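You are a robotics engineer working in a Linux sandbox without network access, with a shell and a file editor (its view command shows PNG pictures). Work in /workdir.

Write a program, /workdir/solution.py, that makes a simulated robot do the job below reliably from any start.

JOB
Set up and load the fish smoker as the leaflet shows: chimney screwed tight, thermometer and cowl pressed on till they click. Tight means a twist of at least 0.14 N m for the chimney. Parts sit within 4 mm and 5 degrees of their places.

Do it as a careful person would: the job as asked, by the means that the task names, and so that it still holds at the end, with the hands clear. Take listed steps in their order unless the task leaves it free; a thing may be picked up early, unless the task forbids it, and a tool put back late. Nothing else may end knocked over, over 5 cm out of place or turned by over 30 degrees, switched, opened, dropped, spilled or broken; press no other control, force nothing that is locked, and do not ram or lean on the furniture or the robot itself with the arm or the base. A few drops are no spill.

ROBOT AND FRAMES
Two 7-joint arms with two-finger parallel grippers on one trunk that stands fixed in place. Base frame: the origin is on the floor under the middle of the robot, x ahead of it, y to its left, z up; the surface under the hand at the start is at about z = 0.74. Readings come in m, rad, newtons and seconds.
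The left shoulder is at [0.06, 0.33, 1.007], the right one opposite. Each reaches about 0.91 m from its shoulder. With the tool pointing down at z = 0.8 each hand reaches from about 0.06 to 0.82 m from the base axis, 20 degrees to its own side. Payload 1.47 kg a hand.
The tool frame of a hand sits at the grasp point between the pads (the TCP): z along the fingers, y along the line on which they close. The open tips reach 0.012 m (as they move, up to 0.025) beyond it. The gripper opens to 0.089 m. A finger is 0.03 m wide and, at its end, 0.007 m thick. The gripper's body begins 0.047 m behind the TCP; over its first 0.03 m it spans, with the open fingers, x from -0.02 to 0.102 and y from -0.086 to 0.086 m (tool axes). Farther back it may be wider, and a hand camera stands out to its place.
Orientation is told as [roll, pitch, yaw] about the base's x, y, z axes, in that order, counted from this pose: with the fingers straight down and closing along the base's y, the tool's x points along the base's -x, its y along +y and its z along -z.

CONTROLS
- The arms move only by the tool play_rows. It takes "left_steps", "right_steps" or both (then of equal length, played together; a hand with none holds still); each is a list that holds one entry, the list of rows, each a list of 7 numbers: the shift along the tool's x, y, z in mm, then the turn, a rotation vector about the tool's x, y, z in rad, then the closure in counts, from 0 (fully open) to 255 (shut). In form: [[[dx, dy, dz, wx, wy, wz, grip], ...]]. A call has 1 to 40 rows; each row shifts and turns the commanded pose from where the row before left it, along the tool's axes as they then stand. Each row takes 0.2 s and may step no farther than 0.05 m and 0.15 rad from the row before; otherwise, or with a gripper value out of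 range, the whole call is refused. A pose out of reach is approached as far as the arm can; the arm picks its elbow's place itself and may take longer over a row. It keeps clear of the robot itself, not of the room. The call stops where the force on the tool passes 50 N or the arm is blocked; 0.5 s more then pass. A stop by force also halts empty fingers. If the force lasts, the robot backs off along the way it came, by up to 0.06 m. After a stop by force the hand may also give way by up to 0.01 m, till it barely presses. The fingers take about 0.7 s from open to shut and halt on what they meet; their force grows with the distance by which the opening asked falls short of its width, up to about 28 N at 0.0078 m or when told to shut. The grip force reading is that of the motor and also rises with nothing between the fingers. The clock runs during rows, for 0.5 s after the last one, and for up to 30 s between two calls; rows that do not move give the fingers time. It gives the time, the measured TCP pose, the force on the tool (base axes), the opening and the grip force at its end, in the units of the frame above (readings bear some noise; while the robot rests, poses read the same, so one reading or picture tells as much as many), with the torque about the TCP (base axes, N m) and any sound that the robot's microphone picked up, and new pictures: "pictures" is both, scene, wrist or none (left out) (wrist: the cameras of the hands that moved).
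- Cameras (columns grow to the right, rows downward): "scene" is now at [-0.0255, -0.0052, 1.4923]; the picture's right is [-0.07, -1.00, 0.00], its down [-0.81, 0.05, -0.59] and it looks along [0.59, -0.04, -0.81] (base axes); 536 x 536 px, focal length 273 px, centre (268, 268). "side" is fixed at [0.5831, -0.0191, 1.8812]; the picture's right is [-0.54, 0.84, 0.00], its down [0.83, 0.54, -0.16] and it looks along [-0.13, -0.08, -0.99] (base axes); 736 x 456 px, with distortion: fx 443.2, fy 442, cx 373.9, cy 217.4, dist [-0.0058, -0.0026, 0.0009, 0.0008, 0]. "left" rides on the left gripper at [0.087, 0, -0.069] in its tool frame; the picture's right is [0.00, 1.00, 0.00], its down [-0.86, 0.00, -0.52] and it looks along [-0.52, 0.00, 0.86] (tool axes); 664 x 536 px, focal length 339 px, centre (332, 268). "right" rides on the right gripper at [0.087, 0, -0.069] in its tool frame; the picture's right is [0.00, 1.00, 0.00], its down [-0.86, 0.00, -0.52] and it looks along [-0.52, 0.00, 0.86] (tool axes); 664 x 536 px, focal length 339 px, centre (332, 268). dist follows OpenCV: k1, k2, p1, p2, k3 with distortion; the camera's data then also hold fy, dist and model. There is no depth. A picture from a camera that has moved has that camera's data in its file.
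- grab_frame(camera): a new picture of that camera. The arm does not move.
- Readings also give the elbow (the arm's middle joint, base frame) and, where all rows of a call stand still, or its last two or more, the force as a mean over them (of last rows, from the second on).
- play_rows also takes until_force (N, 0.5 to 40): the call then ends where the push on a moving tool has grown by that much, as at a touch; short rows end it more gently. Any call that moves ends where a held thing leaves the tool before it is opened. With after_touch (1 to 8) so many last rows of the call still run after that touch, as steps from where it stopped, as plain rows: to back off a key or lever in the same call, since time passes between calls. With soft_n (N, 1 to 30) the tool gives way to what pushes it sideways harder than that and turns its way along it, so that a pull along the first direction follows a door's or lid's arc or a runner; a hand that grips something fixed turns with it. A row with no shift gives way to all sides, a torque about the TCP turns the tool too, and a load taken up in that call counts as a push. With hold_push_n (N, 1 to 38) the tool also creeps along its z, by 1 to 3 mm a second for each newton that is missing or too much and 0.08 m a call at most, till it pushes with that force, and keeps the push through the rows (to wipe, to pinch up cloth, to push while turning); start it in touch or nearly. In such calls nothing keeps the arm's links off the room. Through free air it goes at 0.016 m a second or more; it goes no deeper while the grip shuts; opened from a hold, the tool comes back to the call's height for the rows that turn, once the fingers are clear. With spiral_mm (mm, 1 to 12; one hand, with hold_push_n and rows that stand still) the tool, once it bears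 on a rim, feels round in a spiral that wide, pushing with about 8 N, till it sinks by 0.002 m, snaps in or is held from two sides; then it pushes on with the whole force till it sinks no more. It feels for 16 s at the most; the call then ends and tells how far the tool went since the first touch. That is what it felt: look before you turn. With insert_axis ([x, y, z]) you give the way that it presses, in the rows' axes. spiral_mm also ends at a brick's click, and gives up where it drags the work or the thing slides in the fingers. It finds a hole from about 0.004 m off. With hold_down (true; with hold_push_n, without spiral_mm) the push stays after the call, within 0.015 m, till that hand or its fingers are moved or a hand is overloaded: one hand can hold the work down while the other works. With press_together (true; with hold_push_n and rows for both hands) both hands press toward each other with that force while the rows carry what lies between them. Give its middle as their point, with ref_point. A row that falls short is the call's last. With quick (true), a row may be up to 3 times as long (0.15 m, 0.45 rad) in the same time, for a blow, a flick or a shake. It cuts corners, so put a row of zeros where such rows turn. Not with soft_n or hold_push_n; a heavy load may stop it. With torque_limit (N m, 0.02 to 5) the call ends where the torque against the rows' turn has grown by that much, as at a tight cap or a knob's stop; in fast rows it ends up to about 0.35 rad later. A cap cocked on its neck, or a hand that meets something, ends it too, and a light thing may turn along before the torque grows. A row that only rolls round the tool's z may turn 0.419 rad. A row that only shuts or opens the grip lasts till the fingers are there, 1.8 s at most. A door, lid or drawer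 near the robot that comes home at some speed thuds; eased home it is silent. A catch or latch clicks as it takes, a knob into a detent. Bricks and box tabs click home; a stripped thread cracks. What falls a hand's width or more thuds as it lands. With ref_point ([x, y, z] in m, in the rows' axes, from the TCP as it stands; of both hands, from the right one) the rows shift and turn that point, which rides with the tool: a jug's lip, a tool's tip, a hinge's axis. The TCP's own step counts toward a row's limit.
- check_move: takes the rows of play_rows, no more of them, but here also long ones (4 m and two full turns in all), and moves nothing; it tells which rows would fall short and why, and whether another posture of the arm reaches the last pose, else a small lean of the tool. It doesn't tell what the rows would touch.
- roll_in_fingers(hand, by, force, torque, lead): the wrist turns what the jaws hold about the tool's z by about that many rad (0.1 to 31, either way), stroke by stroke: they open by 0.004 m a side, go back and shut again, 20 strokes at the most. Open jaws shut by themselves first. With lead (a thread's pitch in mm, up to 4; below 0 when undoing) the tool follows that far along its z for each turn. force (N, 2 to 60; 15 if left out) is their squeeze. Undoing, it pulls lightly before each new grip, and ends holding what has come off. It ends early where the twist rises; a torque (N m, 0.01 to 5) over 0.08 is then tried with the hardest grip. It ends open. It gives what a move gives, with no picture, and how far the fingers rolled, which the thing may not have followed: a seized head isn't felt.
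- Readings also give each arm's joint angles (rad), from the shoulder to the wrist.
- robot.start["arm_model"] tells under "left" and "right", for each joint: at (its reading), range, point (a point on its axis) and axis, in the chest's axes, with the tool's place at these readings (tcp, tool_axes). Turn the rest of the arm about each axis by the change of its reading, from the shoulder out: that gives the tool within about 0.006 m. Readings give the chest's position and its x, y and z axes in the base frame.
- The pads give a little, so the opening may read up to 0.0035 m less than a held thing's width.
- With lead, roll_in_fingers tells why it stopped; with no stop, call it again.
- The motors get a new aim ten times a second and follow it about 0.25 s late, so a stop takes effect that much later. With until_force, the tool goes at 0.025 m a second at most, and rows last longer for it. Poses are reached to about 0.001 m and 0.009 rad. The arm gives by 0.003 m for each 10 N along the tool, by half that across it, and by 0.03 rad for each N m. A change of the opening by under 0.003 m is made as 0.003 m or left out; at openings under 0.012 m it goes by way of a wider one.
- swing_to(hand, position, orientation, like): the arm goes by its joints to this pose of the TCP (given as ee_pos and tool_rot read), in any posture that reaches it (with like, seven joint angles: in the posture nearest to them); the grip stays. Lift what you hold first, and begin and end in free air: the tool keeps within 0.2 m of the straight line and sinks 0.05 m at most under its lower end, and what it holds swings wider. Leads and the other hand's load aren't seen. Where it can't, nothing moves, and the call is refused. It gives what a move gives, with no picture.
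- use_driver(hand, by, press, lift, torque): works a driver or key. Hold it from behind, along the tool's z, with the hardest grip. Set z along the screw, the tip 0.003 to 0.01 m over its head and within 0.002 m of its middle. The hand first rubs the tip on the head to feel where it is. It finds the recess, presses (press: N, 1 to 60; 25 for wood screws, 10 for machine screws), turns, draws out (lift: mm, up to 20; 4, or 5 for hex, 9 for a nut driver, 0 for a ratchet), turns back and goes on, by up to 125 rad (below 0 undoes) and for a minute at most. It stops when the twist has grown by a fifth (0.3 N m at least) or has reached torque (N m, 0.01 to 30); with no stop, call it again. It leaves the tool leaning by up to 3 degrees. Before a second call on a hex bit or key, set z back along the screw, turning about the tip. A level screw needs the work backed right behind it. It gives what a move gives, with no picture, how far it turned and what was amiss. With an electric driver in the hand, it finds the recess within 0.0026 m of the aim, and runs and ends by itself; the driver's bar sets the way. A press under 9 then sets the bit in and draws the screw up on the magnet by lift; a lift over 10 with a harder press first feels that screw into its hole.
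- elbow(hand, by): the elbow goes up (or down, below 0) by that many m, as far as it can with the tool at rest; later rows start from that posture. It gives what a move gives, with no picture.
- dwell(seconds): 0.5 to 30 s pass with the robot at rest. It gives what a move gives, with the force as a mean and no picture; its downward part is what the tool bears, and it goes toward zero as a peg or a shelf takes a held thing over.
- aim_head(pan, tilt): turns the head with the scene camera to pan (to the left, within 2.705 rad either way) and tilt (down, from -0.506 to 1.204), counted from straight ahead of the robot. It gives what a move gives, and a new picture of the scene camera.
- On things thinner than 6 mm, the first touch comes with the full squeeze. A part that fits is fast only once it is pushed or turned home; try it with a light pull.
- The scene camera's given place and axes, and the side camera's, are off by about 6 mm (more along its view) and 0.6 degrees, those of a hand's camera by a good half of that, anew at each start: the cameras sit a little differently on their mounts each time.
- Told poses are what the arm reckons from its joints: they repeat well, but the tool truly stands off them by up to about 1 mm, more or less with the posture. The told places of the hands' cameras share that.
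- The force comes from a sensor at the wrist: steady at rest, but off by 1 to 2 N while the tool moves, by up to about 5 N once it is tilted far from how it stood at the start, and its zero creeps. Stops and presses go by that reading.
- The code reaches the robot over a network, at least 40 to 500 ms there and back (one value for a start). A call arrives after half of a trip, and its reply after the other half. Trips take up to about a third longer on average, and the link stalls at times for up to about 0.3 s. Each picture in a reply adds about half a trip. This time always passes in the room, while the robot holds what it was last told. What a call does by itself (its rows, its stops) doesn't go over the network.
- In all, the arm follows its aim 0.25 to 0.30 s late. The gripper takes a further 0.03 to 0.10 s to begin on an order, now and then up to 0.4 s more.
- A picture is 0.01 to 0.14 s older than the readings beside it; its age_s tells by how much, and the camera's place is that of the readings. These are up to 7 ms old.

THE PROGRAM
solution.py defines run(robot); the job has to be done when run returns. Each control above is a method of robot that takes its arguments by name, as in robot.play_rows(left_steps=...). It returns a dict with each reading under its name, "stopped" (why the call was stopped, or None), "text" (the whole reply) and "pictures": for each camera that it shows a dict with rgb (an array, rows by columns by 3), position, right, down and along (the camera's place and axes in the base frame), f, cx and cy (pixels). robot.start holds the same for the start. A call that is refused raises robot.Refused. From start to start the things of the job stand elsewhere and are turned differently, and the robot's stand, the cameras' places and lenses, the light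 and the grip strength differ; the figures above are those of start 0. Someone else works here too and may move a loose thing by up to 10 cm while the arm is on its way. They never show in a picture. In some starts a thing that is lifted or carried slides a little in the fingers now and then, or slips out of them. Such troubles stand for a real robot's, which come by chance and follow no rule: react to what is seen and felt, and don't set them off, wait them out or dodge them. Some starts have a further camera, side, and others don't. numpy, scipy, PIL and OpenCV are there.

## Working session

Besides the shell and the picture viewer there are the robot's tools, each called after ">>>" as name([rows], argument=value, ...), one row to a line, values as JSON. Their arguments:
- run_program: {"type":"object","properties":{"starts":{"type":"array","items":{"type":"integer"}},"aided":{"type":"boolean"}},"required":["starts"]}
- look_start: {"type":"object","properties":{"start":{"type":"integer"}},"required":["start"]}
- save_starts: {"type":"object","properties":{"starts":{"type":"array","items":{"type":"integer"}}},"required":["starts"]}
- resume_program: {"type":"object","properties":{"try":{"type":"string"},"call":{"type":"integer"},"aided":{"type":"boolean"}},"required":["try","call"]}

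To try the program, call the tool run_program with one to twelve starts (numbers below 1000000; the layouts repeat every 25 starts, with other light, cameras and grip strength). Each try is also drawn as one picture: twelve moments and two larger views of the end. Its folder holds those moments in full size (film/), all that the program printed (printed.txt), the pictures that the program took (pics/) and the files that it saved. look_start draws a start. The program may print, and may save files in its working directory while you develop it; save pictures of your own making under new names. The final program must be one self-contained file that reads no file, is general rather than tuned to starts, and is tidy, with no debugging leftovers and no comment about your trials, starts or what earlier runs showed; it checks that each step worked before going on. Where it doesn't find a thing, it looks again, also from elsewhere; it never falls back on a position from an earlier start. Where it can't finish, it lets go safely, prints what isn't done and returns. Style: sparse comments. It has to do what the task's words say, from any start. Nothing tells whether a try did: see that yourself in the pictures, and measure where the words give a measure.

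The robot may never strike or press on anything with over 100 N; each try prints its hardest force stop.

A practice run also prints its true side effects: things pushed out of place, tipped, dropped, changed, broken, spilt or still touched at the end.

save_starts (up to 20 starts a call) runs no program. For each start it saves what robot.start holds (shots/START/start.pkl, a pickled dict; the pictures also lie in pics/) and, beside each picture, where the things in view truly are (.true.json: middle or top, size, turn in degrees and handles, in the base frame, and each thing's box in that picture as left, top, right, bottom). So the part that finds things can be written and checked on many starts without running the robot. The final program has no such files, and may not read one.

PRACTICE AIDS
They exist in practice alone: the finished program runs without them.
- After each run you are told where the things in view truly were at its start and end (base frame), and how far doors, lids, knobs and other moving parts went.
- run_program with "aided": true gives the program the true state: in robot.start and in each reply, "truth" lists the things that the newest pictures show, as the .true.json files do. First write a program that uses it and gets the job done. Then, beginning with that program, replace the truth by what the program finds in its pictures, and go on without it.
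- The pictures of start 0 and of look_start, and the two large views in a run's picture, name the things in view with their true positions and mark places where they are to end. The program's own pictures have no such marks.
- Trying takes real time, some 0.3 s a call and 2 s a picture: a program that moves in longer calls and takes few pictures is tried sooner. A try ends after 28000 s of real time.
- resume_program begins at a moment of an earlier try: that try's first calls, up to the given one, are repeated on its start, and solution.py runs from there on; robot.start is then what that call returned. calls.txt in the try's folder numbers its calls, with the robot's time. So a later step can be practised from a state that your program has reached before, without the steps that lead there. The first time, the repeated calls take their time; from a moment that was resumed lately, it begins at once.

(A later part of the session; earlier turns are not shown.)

```bash
cd /workdir && cat src/00_head.py src/20_see.py src/25_search.py
```

```text
"""Sets up and loads the fish smoker. Lengths are in mm, poses are 4 x 4 matrices in the base frame."""
import contextlib
import functools
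import itertools
import re
from operator import itemgetter

import cv2
import numpy as np
from numpy.linalg import inv, norm
from scipy.optimize import linear_sum_assignment
from scipy.spatial.transform import Rotation

X, Y, Z = np.eye(3)
DOWN = np.diag([-1.0, 1.0, -1.0])
TABLE = 740.0
rad, first, second = np.radians, itemgetter(0), itemgetter(1)


class Trouble(Exception):
    """A step did not work and may be tried again."""


# ---------------------------------------------------------------- poses

def pose(p=(0, 0, 0), turn=(0, 0, 0)):
    T = np.eye(4)
    T[:3, :3] = turn if np.ndim(turn) == 2 else Rotation.from_rotvec(turn).as_matrix()
    T[:3, 3] = p
    return T


def flat(x, y, z, yaw=0.0):
    return pose((x, y, z), Z * yaw)


def apply(T, points):
    return np.asarray(points, float) @ T[:3, :3].T + T[:3, 3]


def shifted(T, by):
    return pose(by) @ T


def rotvec(R):
    return Rotation.from_matrix(R[..., :3, :3]).as_rotvec()


def unit(v):
    return np.asarray(v, float) / (norm(v, axis=-1, keepdims=True) + 1e-12)


def angle(a, b):
    return float(np.arccos(np.clip(unit(a) @ unit(b), -1, 1)))


def wrap(a):
    return (a + np.pi) % (2 * np.pi) - np.pi


def yaw_of(T):
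    return float(np.arctan2(T[1, 0], T[0, 0]))


def frame(p, z, y):
    """Pose at p with the given z axis and a y axis as near to y as can be."""
    z = unit(z)
    x = unit(np.cross(y, z))
    return pose(p, np.array([x, np.cross(z, x), z]).T)


def along(p, z):
    return frame(p, z, Y if abs(unit(z)[1]) < 0.9 else X)


def tool(p, yaw, lean=0.0):
    """Tool pose with the camera on the side that yaw points to; lean > 0 points the fingers that way."""
    return flat(*p, yaw + np.pi) @ pose(turn=Y * lean) @ pose(turn=DOWN)


def tip_reach(opening):
    """How far the finger tips stand beyond the TCP; they swing on 55 mm links."""
    return np.sqrt(55.0 ** 2 - (opening / 2 - 9.0) ** 2) - 30.0



# ---------------------------------------------------------------- shapes

def line(a, b, gap=5.0):
    """Edge samples: rows of a point and a direction."""
    a, b = np.array(a, float), np.array(b, float)
    n = max(2, int(norm(b - a) / gap))
    return np.c_[a + np.outer((np.arange(n) + 0.5) / n, b - a), np.tile(unit(b - a), (n, 1))]


def oblong(a, b, z, corner=0.0, gap=5.0, at=(0, 0)):
    sides = [line((corner - a, s * b, z), (a - corner, s * b, z), gap) for s in (1, -1)]
    sides += [line((s * a, corner - b, z), (s * a, b - corner, z), gap) for s in (1, -1)]
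    return np.vstack(sides) + [*at, 0, 0, 0, 0]


def uprights(a, b, low, high, gap=5.0):
    return mirrored(line((a, b, low), (a, b, high), gap))


def ring(r, z, n=24, at=(0, 0)):
    a = np.arange(n) * 2 * np.pi / n
    return np.c_[at[0] + r * np.cos(a), at[1] + r * np.sin(a), np.full(n, z), -np.sin(a), np.cos(a), np.zeros(n)]


def mirrored(edges):
    return np.vstack([edges * [x, y, 1, x, y, 1] for x in (1, -1) for y in (1, -1)])


def block(a, b, low, high, at=(0, 0)):
    return [[at[0] - a, at[1] - b, low], [at[0] + a, at[1] + b, high]]


def walls(a, b, thick, low, high):
    return ([block(a, thick / 2, low, high, (0, s * (b - thick / 2))) for s in (1, -1)]
            + [block(thick / 2, b, low, high, (s * (a - thick / 2), 0)) for s in (1, -1)])


class Shape:
    """Sharp edges to look for, blocks that fill the body, and marks at which a colour shows."""

    def __init__(self, edges, blocks, colour=None, marks=()):
        self.edges, self.colour, self.marks = np.vstack(edges), colour, np.array(marks, float)
        self.blocks = np.array(blocks, float)
        self.bounds = self.blocks[:, 0].min(0), self.blocks[:, 1].max(0)

    def skin(self):
        """Points on the edges of the blocks, as balls without size."""
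        points = np.vstack([grid(*[np.linspace(a, b, 2 + int((b - a) / 30)) for a, b in box.T]) for box in self.blocks])
        return np.c_[points, np.zeros(len(points))]

    def outline(self, eye):
        return self.edges

    def hides(self, points, eye):
        way = (eye - points + 1e-9)[:, None]
        t = [(side - points[:, None]) / way for side in (self.blocks[:, 0] + 0.4, self.blocks[:, 1] - 0.4)]
        enter, leave = np.minimum(*t).max(2), np.maximum(*t).min(2)
        return ((leave > enter) & (leave > 0) & (enter < 1)).any(1)

    def distance(self, points):
        out = np.maximum(self.blocks[:, 0] - points[..., None, :], points[..., None, :] - self.blocks[:, 1])
        return (norm(np.maximum(out, 0), axis=-1) + np.minimum(out.max(-1), 0)).min(-1)


class Round(Shape):
    """A turned part: stacked cylinders (radius, low, high) and circular edges (radius, height)."""

    def __init__(self, stack, rings, colour, marks):
        super().__init__([ring(r, z, int(8 + 1.3 * r)) for r, z in rings], [block(r, r, *z) for r, *z in stack], colour, marks)
        self.stack = np.array(stack, float)
        self.flanks = np.vstack([line((r, 0, low), (r, 0, high), 3) for r, low, high in stack if high - low > 3])

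    def skin(self):
        points = np.vstack([ring(r, z, 16)[:, :3] for r, *ends in self.stack for z in ends])
        return np.c_[points, np.zeros(len(points))]

    def outline(self, eye):
        r, z = self.flanks[:, 0], self.flanks[:, 2]
        spread = np.arccos(np.minimum(r / (norm(eye[:2]) + 1e-9), 1))
        sides = [np.arctan2(eye[1], eye[0]) + s * spread for s in (1, -1)]
        return np.vstack([self.edges] + [np.c_[r * np.cos(a), r * np.sin(a), z, self.flanks[:, 3:]] for a in sides])

    def hides(self, points, eye):
        steps = np.arange(1, 50, 1.5)[:, None]
        return (self.distance(points[:, None] + unit(eye - points)[:, None] * steps) < -0.3).any(1)

    def distance(self, points):
        r, z = norm(points[..., :2], axis=-1)[..., None], points[..., 2:]
        side, end = r - self.stack[:, 0], np.maximum(self.stack[:, 1] - z, z - self.stack[:, 2])
        return (np.hypot(np.maximum(side, 0), np.maximum(end, 0)) + np.minimum(np.maximum(side, end), 0)).min(-1)


# ---------------------------------------------------------------- pictures

def sample(image, pixels):
    flat_list = np.ascontiguousarray(pixels.reshape(len(pixels), -1, 2), np.float32)
    values = cv2.remap(image, flat_list, None, cv2.INTER_LINEAR, borderMode=cv2.BORDER_REPLICATE)
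    return values.reshape(pixels.shape[:-1] + image.shape[2:])


class View:
    """A picture, the camera's pose, the pixels that the gripper leaves free, and what it held (shape, pose)."""

    def __init__(self, picture, T, free=None, loads=()):
        self.rgb, self.T, self.f, self.loads = picture["rgb"], T, picture["f"], loads
        self.centre = np.array([picture["cx"], picture["cy"]]) - 0.5
        self.smooth = cv2.GaussianBlur(self.rgb.astype(np.float32), (0, 0), 0.7)
        self.free = np.ones(self.rgb.shape[:2], np.uint8) if free is None else free.copy()
        self.free[:4] = self.free[-4:] = self.free[:, :4] = self.free[:, -4:] = 0
        self.edge_maps = functools.cache(lambda tolerance: edge_maps(self.smooth, tolerance) * self.free)

    @property
    def eye(self):
        return self.T[:3, 3]

    def project(self, points):
        local = apply(inv(self.T), points)
        return np.clip(local[..., :2] / np.maximum(local[..., 2:], 1e-3), -9, 9) * self.f + self.centre

    def sees(self, pixels):
        return sample(self.free, pixels) > 0

    def trace(self, shape, T, others=()):
        """The shape's visible edge samples: points, pixels and normals in the picture."""
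        eye = apply(inv(T), self.eye)
        edges = shape.outline(eye)
        points = apply(T, edges[:, :3])
        pixels = self.project(points)
        tangent = self.project(apply(T, edges[:, :3] + edges[:, 3:])) - pixels
        seen = self.sees(pixels) & (norm(np.cross(edges[:, 3:], unit(eye - edges[:, :3])), axis=1) > 0.25)
        seen[seen] = ~shape.hides(edges[seen, :3], eye)
        for other, U in [*others, *[load for load in self.loads if load[0] is not shape]]:
            seen[seen] = ~other.hides(apply(inv(U), points[seen]), apply(inv(U), self.eye))
        return edges[seen, :3], pixels[seen], unit(tangent[seen, ::-1] * [-1, 1])

    def contrast(self, pixels, normals, reach):
        """Edge strength across each sample, in half pixels from -reach to reach."""
        across = np.arange(-reach - 0.5, reach + 0.6, 0.5)[:, None, None] * normals[:, None, None]
        aside = np.array([-2.0, -1, 0, 1, 2])[:, None] * (normals[:, ::-1] * [-1, 1])[:, None, None]
        strip = sample(self.smooth, pixels[:, None, None] + across + aside)
        profile = strip.mean(2)
        slant = norm(strip[:, 1:-1, 3] - strip[:, 1:-1, 1], axis=2) / 2
        return np.maximum(norm(profile[:, 2:] - profile[:, :-2], axis=2) - slant, 0) / np.sqrt(3)

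    def slopes(self, T, points, normals):
        """Pixels that the samples move along their normals for each mm and degree that the shape moves."""
        to_camera = inv(self.T) @ T
        local = apply(to_camera, points)
        rate = np.c_[normals, -np.sum(normals * local[:, :2], 1) / local[:, 2]] * self.f / local[:, 2:]
        rate = rate @ to_camera[:3, :3]
        return np.c_[rate, np.cross(points, rate) * rad(1)]


def nudged(T, step):
    return T @ pose(step[:3], rad(step[3:]))


def gather(views, shape, T, pivot, reach, others):
    slopes, strength = [np.zeros((0, 6))], [np.zeros((0, 4 * reach + 1))]
    for view in views:
        points, pixels, normals = view.trace(shape, T @ inv(pivot), others)
        if len(points):
            slopes.append(view.slopes(T, apply(inv(pivot), points), normals))
            strength.append(view.contrast(pixels, normals, reach))
    return np.vstack(slopes), np.vstack(strength)


def peaks(strength, width):
    """Offset in pixels and weight of the edge nearest to each sample."""
    offsets = (np.arange(strength.shape[1]) - strength.shape[1] // 2)[1:-1] / 2
    a, b, c = strength[:, :-2], strength[:, 1:-1], strength[:, 2:]
    merit = ((b >= a) & (b > c)) * b / (b + 5) * np.exp(-0.5 * (offsets / width) ** 2)
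    at = np.arange(len(b)), merit.argmax(1)
    return offsets[at[1]] + 0.25 * (a - c)[at] / np.minimum((a - 2 * b + c)[at], -1e-6), merit[at]


def search(slopes, strength, spread):
    """The step within the spread that lays most samples on edges."""
    rng = np.random.default_rng(0)
    merit, middle = (strength / (strength + 6)).astype(np.float32), strength.shape[1] // 2
    rows = np.arange(len(merit)) * merit.shape[1]
    steps = rng.uniform(-1, 1, (2500, 6)) * spread
    steps[0] = 0
    for blur, keep, scatter in ((3, 40, 0.22), (2, 25, 0.12), (1, 12, 0.06), (0.5, 5, 0.03), (0.5, 1, 0)):
        soft = cv2.GaussianBlur(merit, (15, 1), blur).ravel()
        at = np.clip(np.rint(2 * steps @ slopes.T) + middle, 0, 2 * middle).astype(int)
        best = steps[np.argsort(-soft[rows + at].sum(1))[:keep]]
        steps = np.vstack([best, np.repeat(best, 30, 0) + rng.normal(0, scatter, (30 * keep, 6)) * spread])
        steps = np.clip(steps, -1.2 * spread, 1.2 * spread)
    return best[0]


def fit(views, shape, T, spread, others=(), pivot=np.eye(4)):
    """Lays the shape's edges on those in the pictures. The spread tells how far the guess may be off, in mm
    and degrees along the axes of the pivot. Gives the pose and the share of the edges that were found."""
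    spread, start = np.array(spread, float), T @ pivot
    slopes, _ = gather(views, shape, start, pivot, 1, others)
    if len(slopes) < 12:
        return T, 0.0
    reach = int(np.clip(np.percentile(norm(slopes * spread, axis=1), 90) * 1.3 + 2, 3, 45))
    slopes, strength = gather(views, shape, start, pivot, reach, others)
    some = slice(None, None, 1 + len(slopes) // 700)
    total = search(slopes[some], strength[some], spread)
    for width in (1.6, 1.2, 0.9, 0.9):
        slopes, strength = gather(views, shape, nudged(start, total), pivot, 4, others)
        if len(slopes) < 12:
            return T, 0.0
        offsets, merit = peaks(strength, width)
        step, stiff = np.zeros(6), 0.1 / (spread + 1e-4) ** 2
        for _ in range(4):
            weighted = slopes.T * merit / (1 + ((offsets - slopes @ step) / 0.6) ** 2)
            step = np.linalg.solve(weighted @ slopes + np.diag(stiff), weighted @ offsets - stiff * total)
        total = total + step
    return nudged(start, total) @ inv(pivot), float(merit.mean())


# ---------------------------------------------------------------- searching

BINS = 12


def edge_maps(smooth, tolerance):
    """For each direction, how near a clean edge of that direction is to each pixel."""
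    gx, gy = [cv2.Sobel(smooth, -1, *d) / 4 for d in ((1, 0), (0, 1))]
    xx, xy, yy = [cv2.GaussianBlur(cv2.transform(g, np.full((1, 3), 1 / 3)), (0, 0), 0.8)
                  for g in (gx * gx, gx * gy, gy * gy)]
    strength, twice = np.hypot(xx - yy, 2 * xy) ** 0.5, np.arctan2(2 * xy, xx - yy)
    strength = strength ** 2 / (strength ** 2 + 50)
    disc = cv2.getStructuringElement(cv2.MORPH_ELLIPSE, (2 * (tolerance // 2) + 1,) * 2)
    maps = np.array([cv2.GaussianBlur(cv2.dilate(strength * np.maximum(np.cos(twice - a), 0) ** 4, disc), (0, 0),
                                      0.4 * tolerance) for a in np.arange(BINS, dtype=np.float32) * 2 * np.pi / BINS])
    return maps - maps.mean(0)


def bins(normals):
    return np.rint(np.arctan2(normals[:, 1], normals[:, 0]) / np.pi * BINS).astype(int) % BINS


def directions(n):
    z, a = 1 - (2 * np.arange(n) + 1) / n, np.arange(n) * np.pi * (3 - 5 ** 0.5)
    return np.c_[np.sqrt(1 - z * z) * np.cos(a), np.sqrt(1 - z * z) * np.sin(a), z]


def grid(*axes):
    return np.stack(np.meshgrid(*axes, indexing="ij"), -1).reshape(-1, len(axes))


def summits(scores, keep, apart):
    """Row and column of the highest places that lie well apart."""
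    scores, found = scores.astype(np.float32), []
    for _ in range(keep):
        found.append(np.unravel_index(scores.argmax(), scores.shape))
        cv2.circle(scores, (int(found[-1][1]), int(found[-1][0])), int(apart), -9, -1)
    return found


class Atlas:
    """The pictures redrawn as seen from straight above, on any level."""
    CELL, RIM = 3.0, 100

    def __init__(self, views):
        self.views, self.layers = views, {}
        self.fine = np.dstack(np.meshgrid(np.arange(180, 930, self.CELL / 2), np.arange(-720, 560, self.CELL / 2)))
        self.places = self.fine[::2, ::2]

    def layer(self, z, colour=None):
        """The share of a colour, or the edge maps, with an empty rim all round."""
        z = round(z / 8) * 8
        if (z, colour) not in self.layers:
            total, count = 0, 0.3
            for view in self.views:
                pixels = view.project(np.dstack([self.fine, np.full(self.fine.shape[:2], z)]))
                image, seen = sample(view.smooth, pixels), view.sees(pixels)
                total, count = total + (colour(image)[None] if colour else edge_maps(image, 3)) * seen, count + seen
            self.layers[z, colour] = np.pad((total / count)[:, ::2, ::2].astype(np.float32), [(0, 0)] + [(self.RIM,) * 2] * 2)
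        return self.layers[z, colour]

    def guess_upright(self, shape, z, keep):
        """The likeliest poses of a part that stands on the given level."""
        edges = shape.edges[np.abs(shape.edges[:, 5]) < 0.1]
        edges = edges[~shape.hides(edges[:, :3], 500 * Z)]
        edges = edges[::1 + len(edges) // 110]
        rows, columns = self.places.shape[:2]

        def total(T, points, colour, kinds):
            cells = np.rint(apply(T, points)[:, :2] / self.CELL).astype(int) + self.RIM
            return sum(self.layer(z + up, colour)[k, y:y + rows, x:x + columns]
                       for (x, y), up, k in zip(cells, points[:, 2], kinds)) / len(points)

        best, yaws = np.full((rows, columns), -9.0), np.zeros((rows, columns))
        for yaw in np.arange(-np.pi, np.pi, min(0.1, 4 / norm(edges[:, :2], axis=1).max())):
            T = flat(0, 0, 0, yaw)
            score = total(T, edges[:, :3], None, bins(apply(T, np.cross(edges[:, 3:], Z))))
            if shape.colour:
                score += 0.15 * total(T, shape.marks, shape.colour, itertools.repeat(0))
            yaws[score > best], best = yaw, np.maximum(best, score)
        return [flat(*self.places[at], z, yaws[at]) for at in summits(best, keep, 7)]

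    def blobs(self, colour, z, allowed, keep):
        """Places of small patches of a colour."""
        image = self.layer(z, colour)[0, self.RIM:-self.RIM, self.RIM:-self.RIM]
        patch = (cv2.GaussianBlur(image, (0, 0), 3) - cv2.GaussianBlur(image, (0, 0), 8.5)) * allowed
        return [np.r_[self.places[at], z] for at in summits(patch, keep, 9) if patch[at] > max(0.1, 0.6 * patch.max())]


def tint(views, colour, points):
    """How much of the colour shows at the points."""
    shares = [colour(sample(view.smooth, pixels))[view.sees(pixels)] for view in views for pixels in [view.project(points)]]
    return float(np.concatenate([*shares, [0]]).mean())


def ramp(value, low, high):
    return np.clip((value - low) / (high - low), 0, 1)


def colourless(rgb):
    return ramp(np.abs(rgb[..., 0] - rgb[..., 2]) / (rgb[..., 1] + 30), 0.3, 0.15)


def black(rgb):
    return colourless(rgb) * ramp(rgb[..., 1], 100, 60)


def steel(rgb):
    return colourless(rgb) * ramp(rgb[..., 1], 60, 100)


def brass(rgb):
    return ramp((rgb[..., 1] - rgb[..., 2]) / (rgb[..., 0] + 10), 0.3, 0.45)


def wood(rgb):
    return ramp((rgb[..., 0] - rgb[..., 2]) / (rgb[..., 0] + 10), 0.12, 0.28)


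def orange(rgb):
    return ramp((rgb[..., 0] - rgb[..., 1]) / (rgb[..., 0] + 10), 0.1, 0.25)


def guess_round(views, shape, centre, reach, keep):
    """The likeliest poses of a turned part near the centre."""
    axes = np.vstack([Z, -Z, directions(130)])
    shifts = grid(*[np.arange(-(r // 3), r // 3 + 1) * 3.0 for r in reach])
    scores, count = np.zeros((len(axes), len(shifts))), np.zeros((len(axes), 1))
    poses = [along(centre, axis) for axis in axes]
    for view in views:
        if not view.sees(view.project(centre[None]))[0]:
            continue
        scale = view.f / norm(view.eye - centre)
        maps = view.edge_maps(int(np.ceil(2 * scale)))
        moves = view.project(centre + shifts) - view.project(centre)
        for i, T in enumerate(poses):
            _, pixels, normals = view.trace(shape, T)
            at = np.clip(np.rint(pixels[:, None] + moves).astype(int), 0, np.array(maps.shape[:0:-1]) - 1)
            scores[i] += maps[bins(normals)[:, None], at[..., 1], at[..., 0]].sum(0)
            count[i] += len(pixels)
    scores /= np.sqrt((count + 1) * (count.mean() + 1))
    found = []
    for i in np.argsort(-scores.max(1)):
        if len(found) < keep and all(angle(axes[i], T[:3, 2]) > rad(25) for T in found):
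            found.append(shifted(poses[i], shifts[scores[i].argmax()]))
    return found
```

```bash
cd /workdir && cat src/30_gripper.py src/35_arm.py src/40_parts.py
```

```text
# ---------------------------------------------------------------- the gripper

MOUNT = frame((86.7, 0, -69.4), (-0.5166, 0, 0.8562), (-0.8562, 0, -0.5166))
FINGER_EDGES = np.vstack([
    line((11, 54.85, 8), (11, 54.87, -5), 1.4), line((11, 55.9, -9), (11, 55.97, -27), 1.5),
    line((15.54, 47, 10.93), (15.54, 51.5, 10.93), 0.7), line((11, 44.35, 11.64), (-9, 44.38, 11.64), 1.5),
    line((-14.36, 44.34, 6), (-14.36, 44.34, -23), 1.5), line((12.2, 65.24, -39.8), (12.2, 62.08, -36.6), 0.55)])
FINGERS = Shape([FINGER_EDGES, FINGER_EDGES * [1, -1, 1, 1, -1, 1]], [block(1, 1, -200, -199)])


def find_mount(pictures):
    """Where the camera truly sits on the gripper, from the outline of the open fingers."""
    view = View({**pictures[0], "rgb": np.max([p["rgb"] for p in pictures], axis=0)}, MOUNT)
    T, _ = fit([view], FINGERS, np.eye(4), [6, 6, 15, 1, 1, 1], pivot=MOUNT)
    T, _ = fit([view], FINGERS, T, [1.5] * 6, pivot=MOUNT)
    return inv(T) @ MOUNT


def gripper_balls(opening):
    """Balls (x, y, z, radius) that fill the gripper and the wrist."""
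    y, z = opening / 2, tip_reach(opening)
    elbow = np.array([np.interp(opening, (5, 36, 89), v) for v in ((47, 60, 78), (-40, -50, -68))])
    heel = np.array([y + 27, z - 60])
    finger = [(x, y + 4, z - 4, 4) for x in (-12.5, -6, 0, 6, 12.5)]
    finger += [(x, y + 5.5, z - back, 5.5) for x in (-11, 0, 11) for back in (12, 20, 28, 36)]
    finger += [(x, *at, 8) for x in (-8, 8) for at in ((y + 11, z - 48), heel, (heel + elbow) / 2, elbow)]
    body = [(0, side, -72, 24) for side in (-28, 0, 28)] + [(4, side, -100, 32) for side in (-24, 24)]
    body += [(0, 0, -back, r) for back, r in ((135, 46), (170, 42), (205, 45), (247, 56))]
    body += [(-44, side, -back, 17) for side in (-8, 8) for back in (98, 116)] + [(93, 0, -86, 24), (62, 0, -110, 16)]
    return np.vstack([finger, np.array(finger) * [1, -1, 1, 1], body])


class Balls(Shape):
    def __init__(self, balls):
        self.balls = balls
        self.bounds = (balls[:, :3] - balls[:, 3:]).min(0), (balls[:, :3] + balls[:, 3:]).max(0)

    def hides(self, points, eye):
        way = (eye - points)[:, None]
        out = self.balls[:, :3] - points[:, None]
        t = np.clip((out * way).sum(2) / (way * way).sum(2), 0, 1)
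        return (norm(out - t[..., None] * way, axis=2) < self.balls[:, 3] + 1).any(1)

    def distance(self, points):
        return (norm(points[..., None, :] - self.balls[:, :3], axis=-1) - self.balls[:, 3]).min(-1)


def free_pixels(picture, mount, opening):
    free = np.ones(picture["rgb"].shape[:2], np.uint8)
    balls = gripper_balls(opening)[:50]
    for (x, y, z), r in zip(apply(inv(mount), balls[:, :3]), balls[:, 3]):
        if z > 2 * r:
            middle = (int(picture["cx"] + picture["f"] * x / z), int(picture["cy"] + picture["f"] * y / z))
            cv2.circle(free, middle, int(picture["f"] * (r + 1.5) / z), 0, -1)
    free[-36:] = 0
    return free


def clearance(poses, balls, things):
    """For each pose, how far the balls stay from the table and the things (shape, pose); big balls keep a margin."""
    poses = np.array(poses).reshape(-1, 4, 4)
    points = np.einsum("nij,bj->nbi", poses[:, :3, :3], balls[:, :3]) + poses[:, None, :3, 3]
    room = points[..., 2] - TABLE
    for shape, T in things:
        local = apply(inv(T), points)
        near = norm(np.maximum(np.maximum(shape.bounds[0] - local, local - shape.bounds[1]), 0), axis=2) < balls[:, 3] + 25
        room[near] = np.minimum(room[near], shape.distance(local[near]))
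    return (room - balls[:, 3] - np.clip(balls[:, 3] - 6, 0, 4)).min(1)

# ---------------------------------------------------------------- arms

class Chain:
    """Kinematics of one arm, for many poses at a time."""
    HOME = np.array([0, -0.2, 0, 2.0, 0, 1.3, 0])

    def __init__(self, model, chest):
        self.at = np.array(model["at"])
        self.limits = np.array(model["range"])
        self.axes = unit(np.array(model["axis"]) @ chest[:3, :3].T)
        self.points = apply(chest, np.array(model["point"]) * 1000)
        self.tcp = chest @ frame(np.array(model["tcp"]) * 1000, model["tool_axes"][2], model["tool_axes"][1])
        self.shoulder = self.points[0]

    def forward(self, q):
        R, t = np.tile(np.eye(3), (len(q), 1, 1)), np.zeros((len(q), 3))
        axes, points = [], []
        for a, p, d in zip(self.axes, self.points, (q - self.at).T):
            axes.append(R @ a)
            points.append(R @ p + t)
            K = np.cross(np.eye(3), a)
            R = R @ (np.eye(3) + np.sin(d)[:, None, None] * K + (1 - np.cos(d))[:, None, None] * (K @ K))
            t = points[-1] - R @ p
        return R @ self.tcp[:3, :3], R @ self.tcp[:3, 3] + t, np.stack(axes, 1), np.stack(points, 1)

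    def solve(self, poses):
        """Joint angles with the elbow up, and a cost that is infinite out of reach."""
        poses = np.array(poses).reshape(-1, 4, 4)
        q = np.tile(self.HOME, (len(poses), 1))
        out = poses[:, :3, 3] - 250 * poses[:, :3, 2] - self.shoulder
        q[:, 0] = np.arctan2(out[:, 1], out[:, 0]) * self.axes[0, 2]
        R = self.forward(q)[0]
        twist = Rotation.from_matrix(R.transpose(0, 2, 1) @ poses[:, :3, :3]).as_quat()
        q[:, 6] = wrap(2 * np.arctan2(twist[:, 2], twist[:, 3])) * np.sign(self.axes[6] @ self.tcp[:3, 2])
        free = [0, 1, 3, 4, 5, 6]
        for _ in range(30):
            R, p, axes, points = self.forward(q)
            miss = np.c_[(poses[:, :3, 3] - p) / 300, rotvec(poses[:, :3, :3] @ R.transpose(0, 2, 1))]
            J = np.concatenate([np.cross(axes, p[:, None] - points) / 300, axes], 2)[:, free]
            step = np.linalg.solve(J @ J.transpose(0, 2, 1) + 1e-3 * np.eye(6), J @ miss[..., None])[..., 0]
            q[:, free] += step * np.minimum(1, 0.4 / (norm(step, axis=1, keepdims=True) + 1e-9))
            q[:, 3] = np.maximum(q[:, 3], 0.45)
        q[:, 6] = wrap(q[:, 6])
        room = np.minimum(q - self.limits[:, 0], self.limits[:, 1] - q).min(1)
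        cost = (10 * np.maximum(1.2 - q[:, 3], 0) ** 2 + 3 * np.maximum(0.8 - room, 0)
                + 3 * np.maximum(0.55 - q[:, 5], 0) + 0.5 * np.maximum(np.abs(q[:, 4]) - 0.9, 0))
        bad = (norm(miss, axis=1) > 0.003) | (q[:, 3] < 0.56) | (room < 0.25) | (q[:, 5] < 0.08)
        return q, np.where(bad, np.inf, cost)


class Hand:
    def __init__(self, robot, state, name):
        self.robot, self.state, self.name = robot, state, name
        chest = pose(np.array(state["chest position"]) * 1000, np.array(state["chest axes"]).T)
        self.chain = Chain(state["arm_model"][name], chest)
        self.side = 1 if name == "left" else -1
        self.rest = self.post = tool((300, self.side * 440, 1080), 0)
        self.grip, self.mount = 0, None
        self.load = self.origin = self.width = None

    def read(self, what):
        return np.array(self.state[f"{self.name}_{what}"])

    @property
    def pose(self):
        return pose(self.read("ee_pos") * 1000, Rotation.from_euler("xyz", self.read("tool_rot")).as_matrix() @ DOWN)

    @property
    def opening(self):
        return float(self.read("opening")) * 1000

    def call(self, control, **arguments):
        try:
            reply = getattr(self.robot, control)(**arguments)
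        except self.robot.Refused as refusal:
            raise Trouble(f"{control} was refused: {refusal}") from refusal
        self.state.update(reply)
        self.state["sounds"] |= set(re.findall(r"\w+", str(reply.get("heard", ""))))
        return reply["stopped"]

    def rows(self, goals, step=40.0, spin=0.14):
        rows, T = [], self.pose
        for goal in goals:
            way, turn = goal[:3, 3] - T[:3, 3], rotvec(inv(T) @ goal)
            n = int(max(1, np.ceil(norm(way) / step), np.ceil(norm(turn) / spin)))
            for i in range(n):
                R = (T @ pose(turn=turn * i / n))[:3, :3]
                rows.append([*map(float, R.T @ way / n), *map(float, turn / n), self.grip])
            T = goal
        return rows

    def still(self, n):
        return [[0, 0, 0, 0, 0, 0, self.grip] for _ in range(n)]

    def play(self, rows, **how):
        for i in range(0, len(rows), 40):
            if self.call("play_rows", pictures="none", **{self.name + "_steps": [rows[i:i + 40]]}, **how):
                return self.state["stopped"]

    def move(self, *goals, step=40.0):
        stopped = self.play(self.rows(goals, step) + self.still(2))
        if not stopped and norm(self.pose[:3, 3] - goals[-1][:3, 3]) > 2.5:
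            stopped = self.play(self.rows(goals[-1:], step) + self.still(2))
        if stopped or norm(self.pose[:3, 3] - goals[-1][:3, 3]) > 5:
            raise Trouble(f"the {self.name} hand was held up: {stopped or 'out of reach'}")

    def feel(self, goal, force, step, **how):
        """Goes toward the goal till it touches something; gives the way that is left."""
        self.play(self.rows([goal], step) + self.still(1), until_force=force, **how)
        return norm(goal[:3, 3] - self.pose[:3, 3])

    def open(self, width):
        self.grip = int(np.clip((88.9 - width) / 0.35, 0, 255))
        self.play(self.still(3))

    def shut(self):
        self.grip = 255
        self.play(self.still(4))

    def holds(self):
        return self.opening > max(self.width - 3, 1.5)

    def swing(self, T):
        self.call("swing_to", hand=self.name, position=(T[:3, 3] / 1000).tolist(), like=self.chain.solve(T)[0][0].tolist(),
                  orientation=Rotation.from_matrix(T[:3, :3] @ DOWN).as_euler("xyz").tolist())

    def twisted(self):
        """Whether the arm has drifted from the posture that the plans count on."""
        q = np.array([self.read("joint angles"), self.chain.solve(self.pose)[0][0]])
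        elbows = self.chain.forward(q)[3][:, 3]
        return norm(elbows[0] - elbows[1]) > 110 or abs(q[0, 6] - q[1, 6]) > 1.5

    def picture(self):
        return self.robot.grab_frame(camera=self.name)["pictures"][self.name], self.pose

    def view(self, picture, T):
        loads = [(self.load.shape, self.load.pose)] if self.load else []
        return View(picture, T @ self.mount, free_pixels(picture, self.mount, self.opening), loads)

    def look(self):
        return self.view(*self.picture())


# ---------------------------------------------------------------- the parts

def corners(a, b):
    return [(x * a, y * b) for x in (1, -1) for y in (1, -1)]


def rod_shape(fish):
    ends = [line((0, y, z), (1.8, y, z), 0.45) for y, z in ((66.9, 3.7), (66.9, -3.8), (10.4, 24.6), (10.8, 3.9))]
    ends += [line((2.2, 57.5, 3.7), (2.2, 66, 3.7), 1.6), line((2.2, 12, 3.7), (2.2, 19, 3.7), 2.3)]
    return Shape([oblong(2.85, 10.4, 24.6, 1, 2), uprights(2.85, 10.4, 6, 22, 3), mirrored(np.vstack(ends)),
                  *[oblong(5.2, 1.1, 4.6, 0.4, 1.2, (0, y)) for y in (55, -55)]],
                 [block(2.3, 67, -3.9, 3.8), block(2.9, 10.6, 0, 24.8), *fish,
                  *[block(5.3, 1.15, -4.8, 4.7, (0, y)) for y in (55, -55)]])


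BOX = Shape([oblong(119, 79, 54.7, 2), oblong(107, 67, 45, 2, 8),
             *[oblong(30.3, 35.3, 14.7, 1, 4, (x, 0)) for x in (31, -31)],
             mirrored(np.vstack([line((63, 36, 37.4), (75, 36, 37.4), 3), line((62, 37, 37.4), (62, 50, 37.4), 3),
                                 line((65, 56.2, 47), (80, 56.2, 47), 3), line((81, 40, 47), (81, 55, 47), 3)]))],
            [*walls(119, 79, 3, 0, 54.7), *walls(119, 79, 12, 0, 45), block(119, 79, 0, 7),
             *[block(9.5, 10.1, 0, 37.4, at) for at in corners(71.5, 46.1)]])
PAN = Shape([oblong(24.8, 29.7, 22, 4, 3), oblong(23.8, 28.7, 22, 4, 3), oblong(24.8, 29.7, 0.5, 4, 6)],
            [block(24.8, 29.7, 0, 22)], wood, grid((-15, 0, 15), (-20, 0, 20), [20]))
PLATE = Shape([oblong(74.8, 49.7, 8.4, 3, 4), oblong(19.8, 2.85, 25.5, 0.5, 2), uprights(19.8, 2.85, 8, 25, 3)],
              [block(74.8, 49.7, 0, 3), *walls(74.8, 49.7, 1, 0, 8.4), block(19.8, 2.85, 0, 25.5)])
SLOTS = (-80, -48, -16, 16, 48, 80)
NOTCH = np.vstack([line((4.75, 58.3, 110), (4.75, 63, 110), 2), line((3.25, 58.3, 99), (3.25, 58.3, 106), 2),
                   line((0, 58.3, 99), (3, 58.3, 99)), line((5, 58.3, 110), (16, 58.3, 110))])
CHAMBER = Shape([oblong(113, 73, 135, 1, 4), oblong(110, 70, 135, 1, 8), oblong(110, 70, 0, 1, 5),
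                 uprights(113, 73, 12, 133, 8), uprights(110, 70, 2, 85, 5),
                 *[mirrored(NOTCH) + [x, 0, 0, 0, 0, 0] for x in SLOTS]],
                [*walls(113, 73, 3, 0, 135), *[block(110, 2.35, 89, 99, (0, y)) for y in (60.65, -60.65)],
                 *[block(7.5, 29.5, 100, 114, (x, 0)) for x in (120.5, -120.5)]])
SPRATS = rod_shape([block(8, 15, -80, 8, (0, y)) for y in (32, -32)])
SALMON = rod_shape([block(7, 13, -73, 7, (0, y)) for y in (34, -34)])
HOOKS = (np.arange(6) - 2.5) * 41
STAND = Shape([*[line((-124, y, 103.6), (124, y, 103.6)) for y in (58, 63, -58, -63)],
               oblong(141, 166, 12.3, 12, 8, (0, -85))],
              [*[block(124.6, 2.5, 84, 94, (0, y)) for y in (60.5, -60.5)],
               *[block(3, 6, 0, 98, at) for at in corners(121.6, 60.5)],
               *(np.array(walls(140, 165, 6, 0, 12.3)) - 85 * Y), block(140, 165, 0, 4, (0, -85))],
              black, grid(HOOKS, (-6, 6), [116]))
PORT, COLLAR = (-64, 0), (68, 0)
LID = Shape([oblong(115, 75, 8.6, 2), oblong(8.8, 34.8, 37.6, 2, 3), ring(7.9, 21.3, 24, PORT), ring(3.9, 21.3, 16, PORT),
             ring(12.3, 18.3, 36, COLLAR), ring(9.1, 17.3, 24, COLLAR)],
            [block(115, 75, 0, 8.6), block(8.7, 34.5, 24, 39), block(7, 7, 0, 21, PORT), block(10, 10, 0, 17, COLLAR)])
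BOARD = Shape([oblong(100, 30, 12, 3), ring(9, 46, 20, (-68, 0))], [block(100, 30, 0, 12), block(9, 9, 0, 46, (-68, 0))],
              wood, grid(range(-92, 93, 23), (-23, 23), [12]))
CHIMNEY = Round([(16.8, -26, -10), (14, -10, 12), (18, 12, 16), (14, 16, 26)],
                [(16.8, -26), (16.8, -10), (18, 12), (18, 16), (14, 26), (10, 26), (13.5, -26)],
                black, grid((-8, 8), (-8, 8), (-20, 0, 20)))
THERMOMETER = Round([(18.7, 8, 21.5), (2, -22, 8)], [(17.3, 8), (18.7, 9.3), (18.7, 20.5), (17.1, 22), (1.5, 22), (2, -22)],
                    steel, grid((-11, 0, 11), (-11, 0, 11), [15]))
COWL = Round([(18.7, -14.5, -2), (12, -2, 4), (21, 4, 7), (12, 7, 10), (4, 10, 13)],
             [(18.7, -14.5), (18.7, -2), (21, 4), (21, 7)], brass, grid((-11, 0, 11), (-11, 0, 11), (-8, 5)))


class Grip:
    """A tool pose in a part's frame. The pads' middle line meets the point `at`, `bite` from their tips."""

    def __init__(self, at, yaw, lean, width, bite, floor=-np.inf, cost=0.0):
        T = tool(at, rad(yaw), rad(lean))
        T[2, 3] = max(at[2], floor + bite * np.cos(rad(lean)) + 16 * abs(np.sin(rad(lean))))
        self.pose = T @ pose(Z * (bite - tip_reach(width)))
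        self.width, self.cost = width, cost


class Held:
    """The grip that a hand has on its load."""

    def __init__(self, hand):
        self.pose, self.width = inv(hand.load.local), hand.opening


def grips(at, yaws, leans, *shape, cost=0.0, **limits):
    return [Grip(at, yaw, lean, *shape, cost=cost + abs(lean) / 60 + (lean < 0) / 2, **limits) for yaw in yaws for lean in leans]


AROUND, LEANS = range(0, 360, 15), (0, 15, 25, 35, 45, 55, -15, -30)
PAN_GRIPS = (grips((0, 0, 17), (0, 180), LEANS[:3], 59.4, 6, floor=9.5)
             + grips((0, 0, 17), (90, 270), LEANS[:3], 49.6, 6, floor=9.5))
PLATE_GRIPS = grips((0, 0, 17), (0, 180), LEANS, 8, 9, floor=6)
CHAMBER_GRIPS = [g for y in (71.5, -71.5) for g in grips((0, y, 125), (0, 180), LEANS[:3], 3, 10, floor=114)]
ROD_GRIPS = grips((0, 0, 18), (90, 270), LEANS, 6, 7.5)
LID_GRIPS = grips((0, 0, 31), (90, 270), LEANS, 17.4, 12, floor=13)
CHIMNEY_GRIPS = grips((0, 0, 21), AROUND, (0,), 28, 4)
THERMOMETER_GRIPS = grips((0, 0, 15), AROUND, (0, 15, 30, 45, 60, -15, -30, -45), 38, 7)
COWL_GRIPS = grips((0, 0, 5.5), AROUND, (0, 15, 30, -15), 42, 10)
FROM_BELOW = [side * lean for side in (1, -1) for lean in range(60, 181, 15)]
CHIMNEY_HOLDS = [Grip((0, 0, -18), yaw, lean, 33.6, 10) for yaw in AROUND for lean in FROM_BELOW]
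THERMOMETER_HOLDS = [Grip((0, 0, z), yaw, lean, 4, 9, cost=-z / 20) for yaw in AROUND for lean in FROM_BELOW for z in (-8, -14)]
COWL_HOLDS = [Grip((0, 0, -12), yaw, lean, 37.4, 7) for yaw in AROUND for lean in FROM_BELOW]


class Part:
    """A thing of the job. Its pose is kept relative to what carries it: a hand, another part, or the table.
    It waits `floor` above the table, enters its seat from `rise` above it (or from there and one of the `slants`
    aside), is measured last at `near`, and has gone in when it rests less than `proud` above it."""

    def __init__(self, name, shape, grips=(), holds=(), turns=2, floor=0, rise=0, near=15, proud=3, slants=(),
                 spread=(8, 8, 3, 1, 1, 5)):
        self.name, self.shape, self.grips, self.holds = name, shape, grips, holds
        self.floor, self.rise, self.near, self.proud, self.slants, self.spread = floor, rise, near, proud, slants, spread
        self.round = isinstance(shape, Round)
        self.turns = [flat(0, 0, 0, 2 * np.pi * i / turns) for i in range(turns)]
        self.on = self.local = self.base = self.place = None
        self.done = False

    @property
    def pose(self):
        return self.local if self.on is None else self.on.pose @ self.local

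    @property
    def seat(self):
        return self.place if self.base is None else self.base.pose @ self.place

    @contextlib.contextmanager
    def bound_for(self, T):
        """Lets a free place stand in for the seat."""
        kept, self.base, self.place = (self.base, self.place), None, T
        try:
            yield
        finally:
            self.base, self.place = kept

    def above(self, height, aside=0.0):
        return shifted(self.seat @ pose(aside * X), height * Z)

    def set(self, T, on):
        self.on, self.local = on, T if on is None else inv(on.pose) @ T

    def level(self):
        """Sets a seated part upright at its known height."""
        if self.base:
            self.base.level()
        self.set(flat(*self.pose[:2, 3], self.seat[2, 3] if self.base else TABLE, yaw_of(self.pose)), self.on)

    def balls(self, T):
        skin = self.shape.skin()
        return np.c_[apply(T, skin[:, :3]), skin[:, 3]]

    def misfit(self):
        """How far the part is from its seat, in mm and degrees."""
        off = inv(self.seat) @ self.pose
        turn = angle(off[:3, 2], Z) if self.round else min(norm(rotvec(off @ T)) for T in self.turns)
        return norm(off[:3, 3]), np.degrees(turn)
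```

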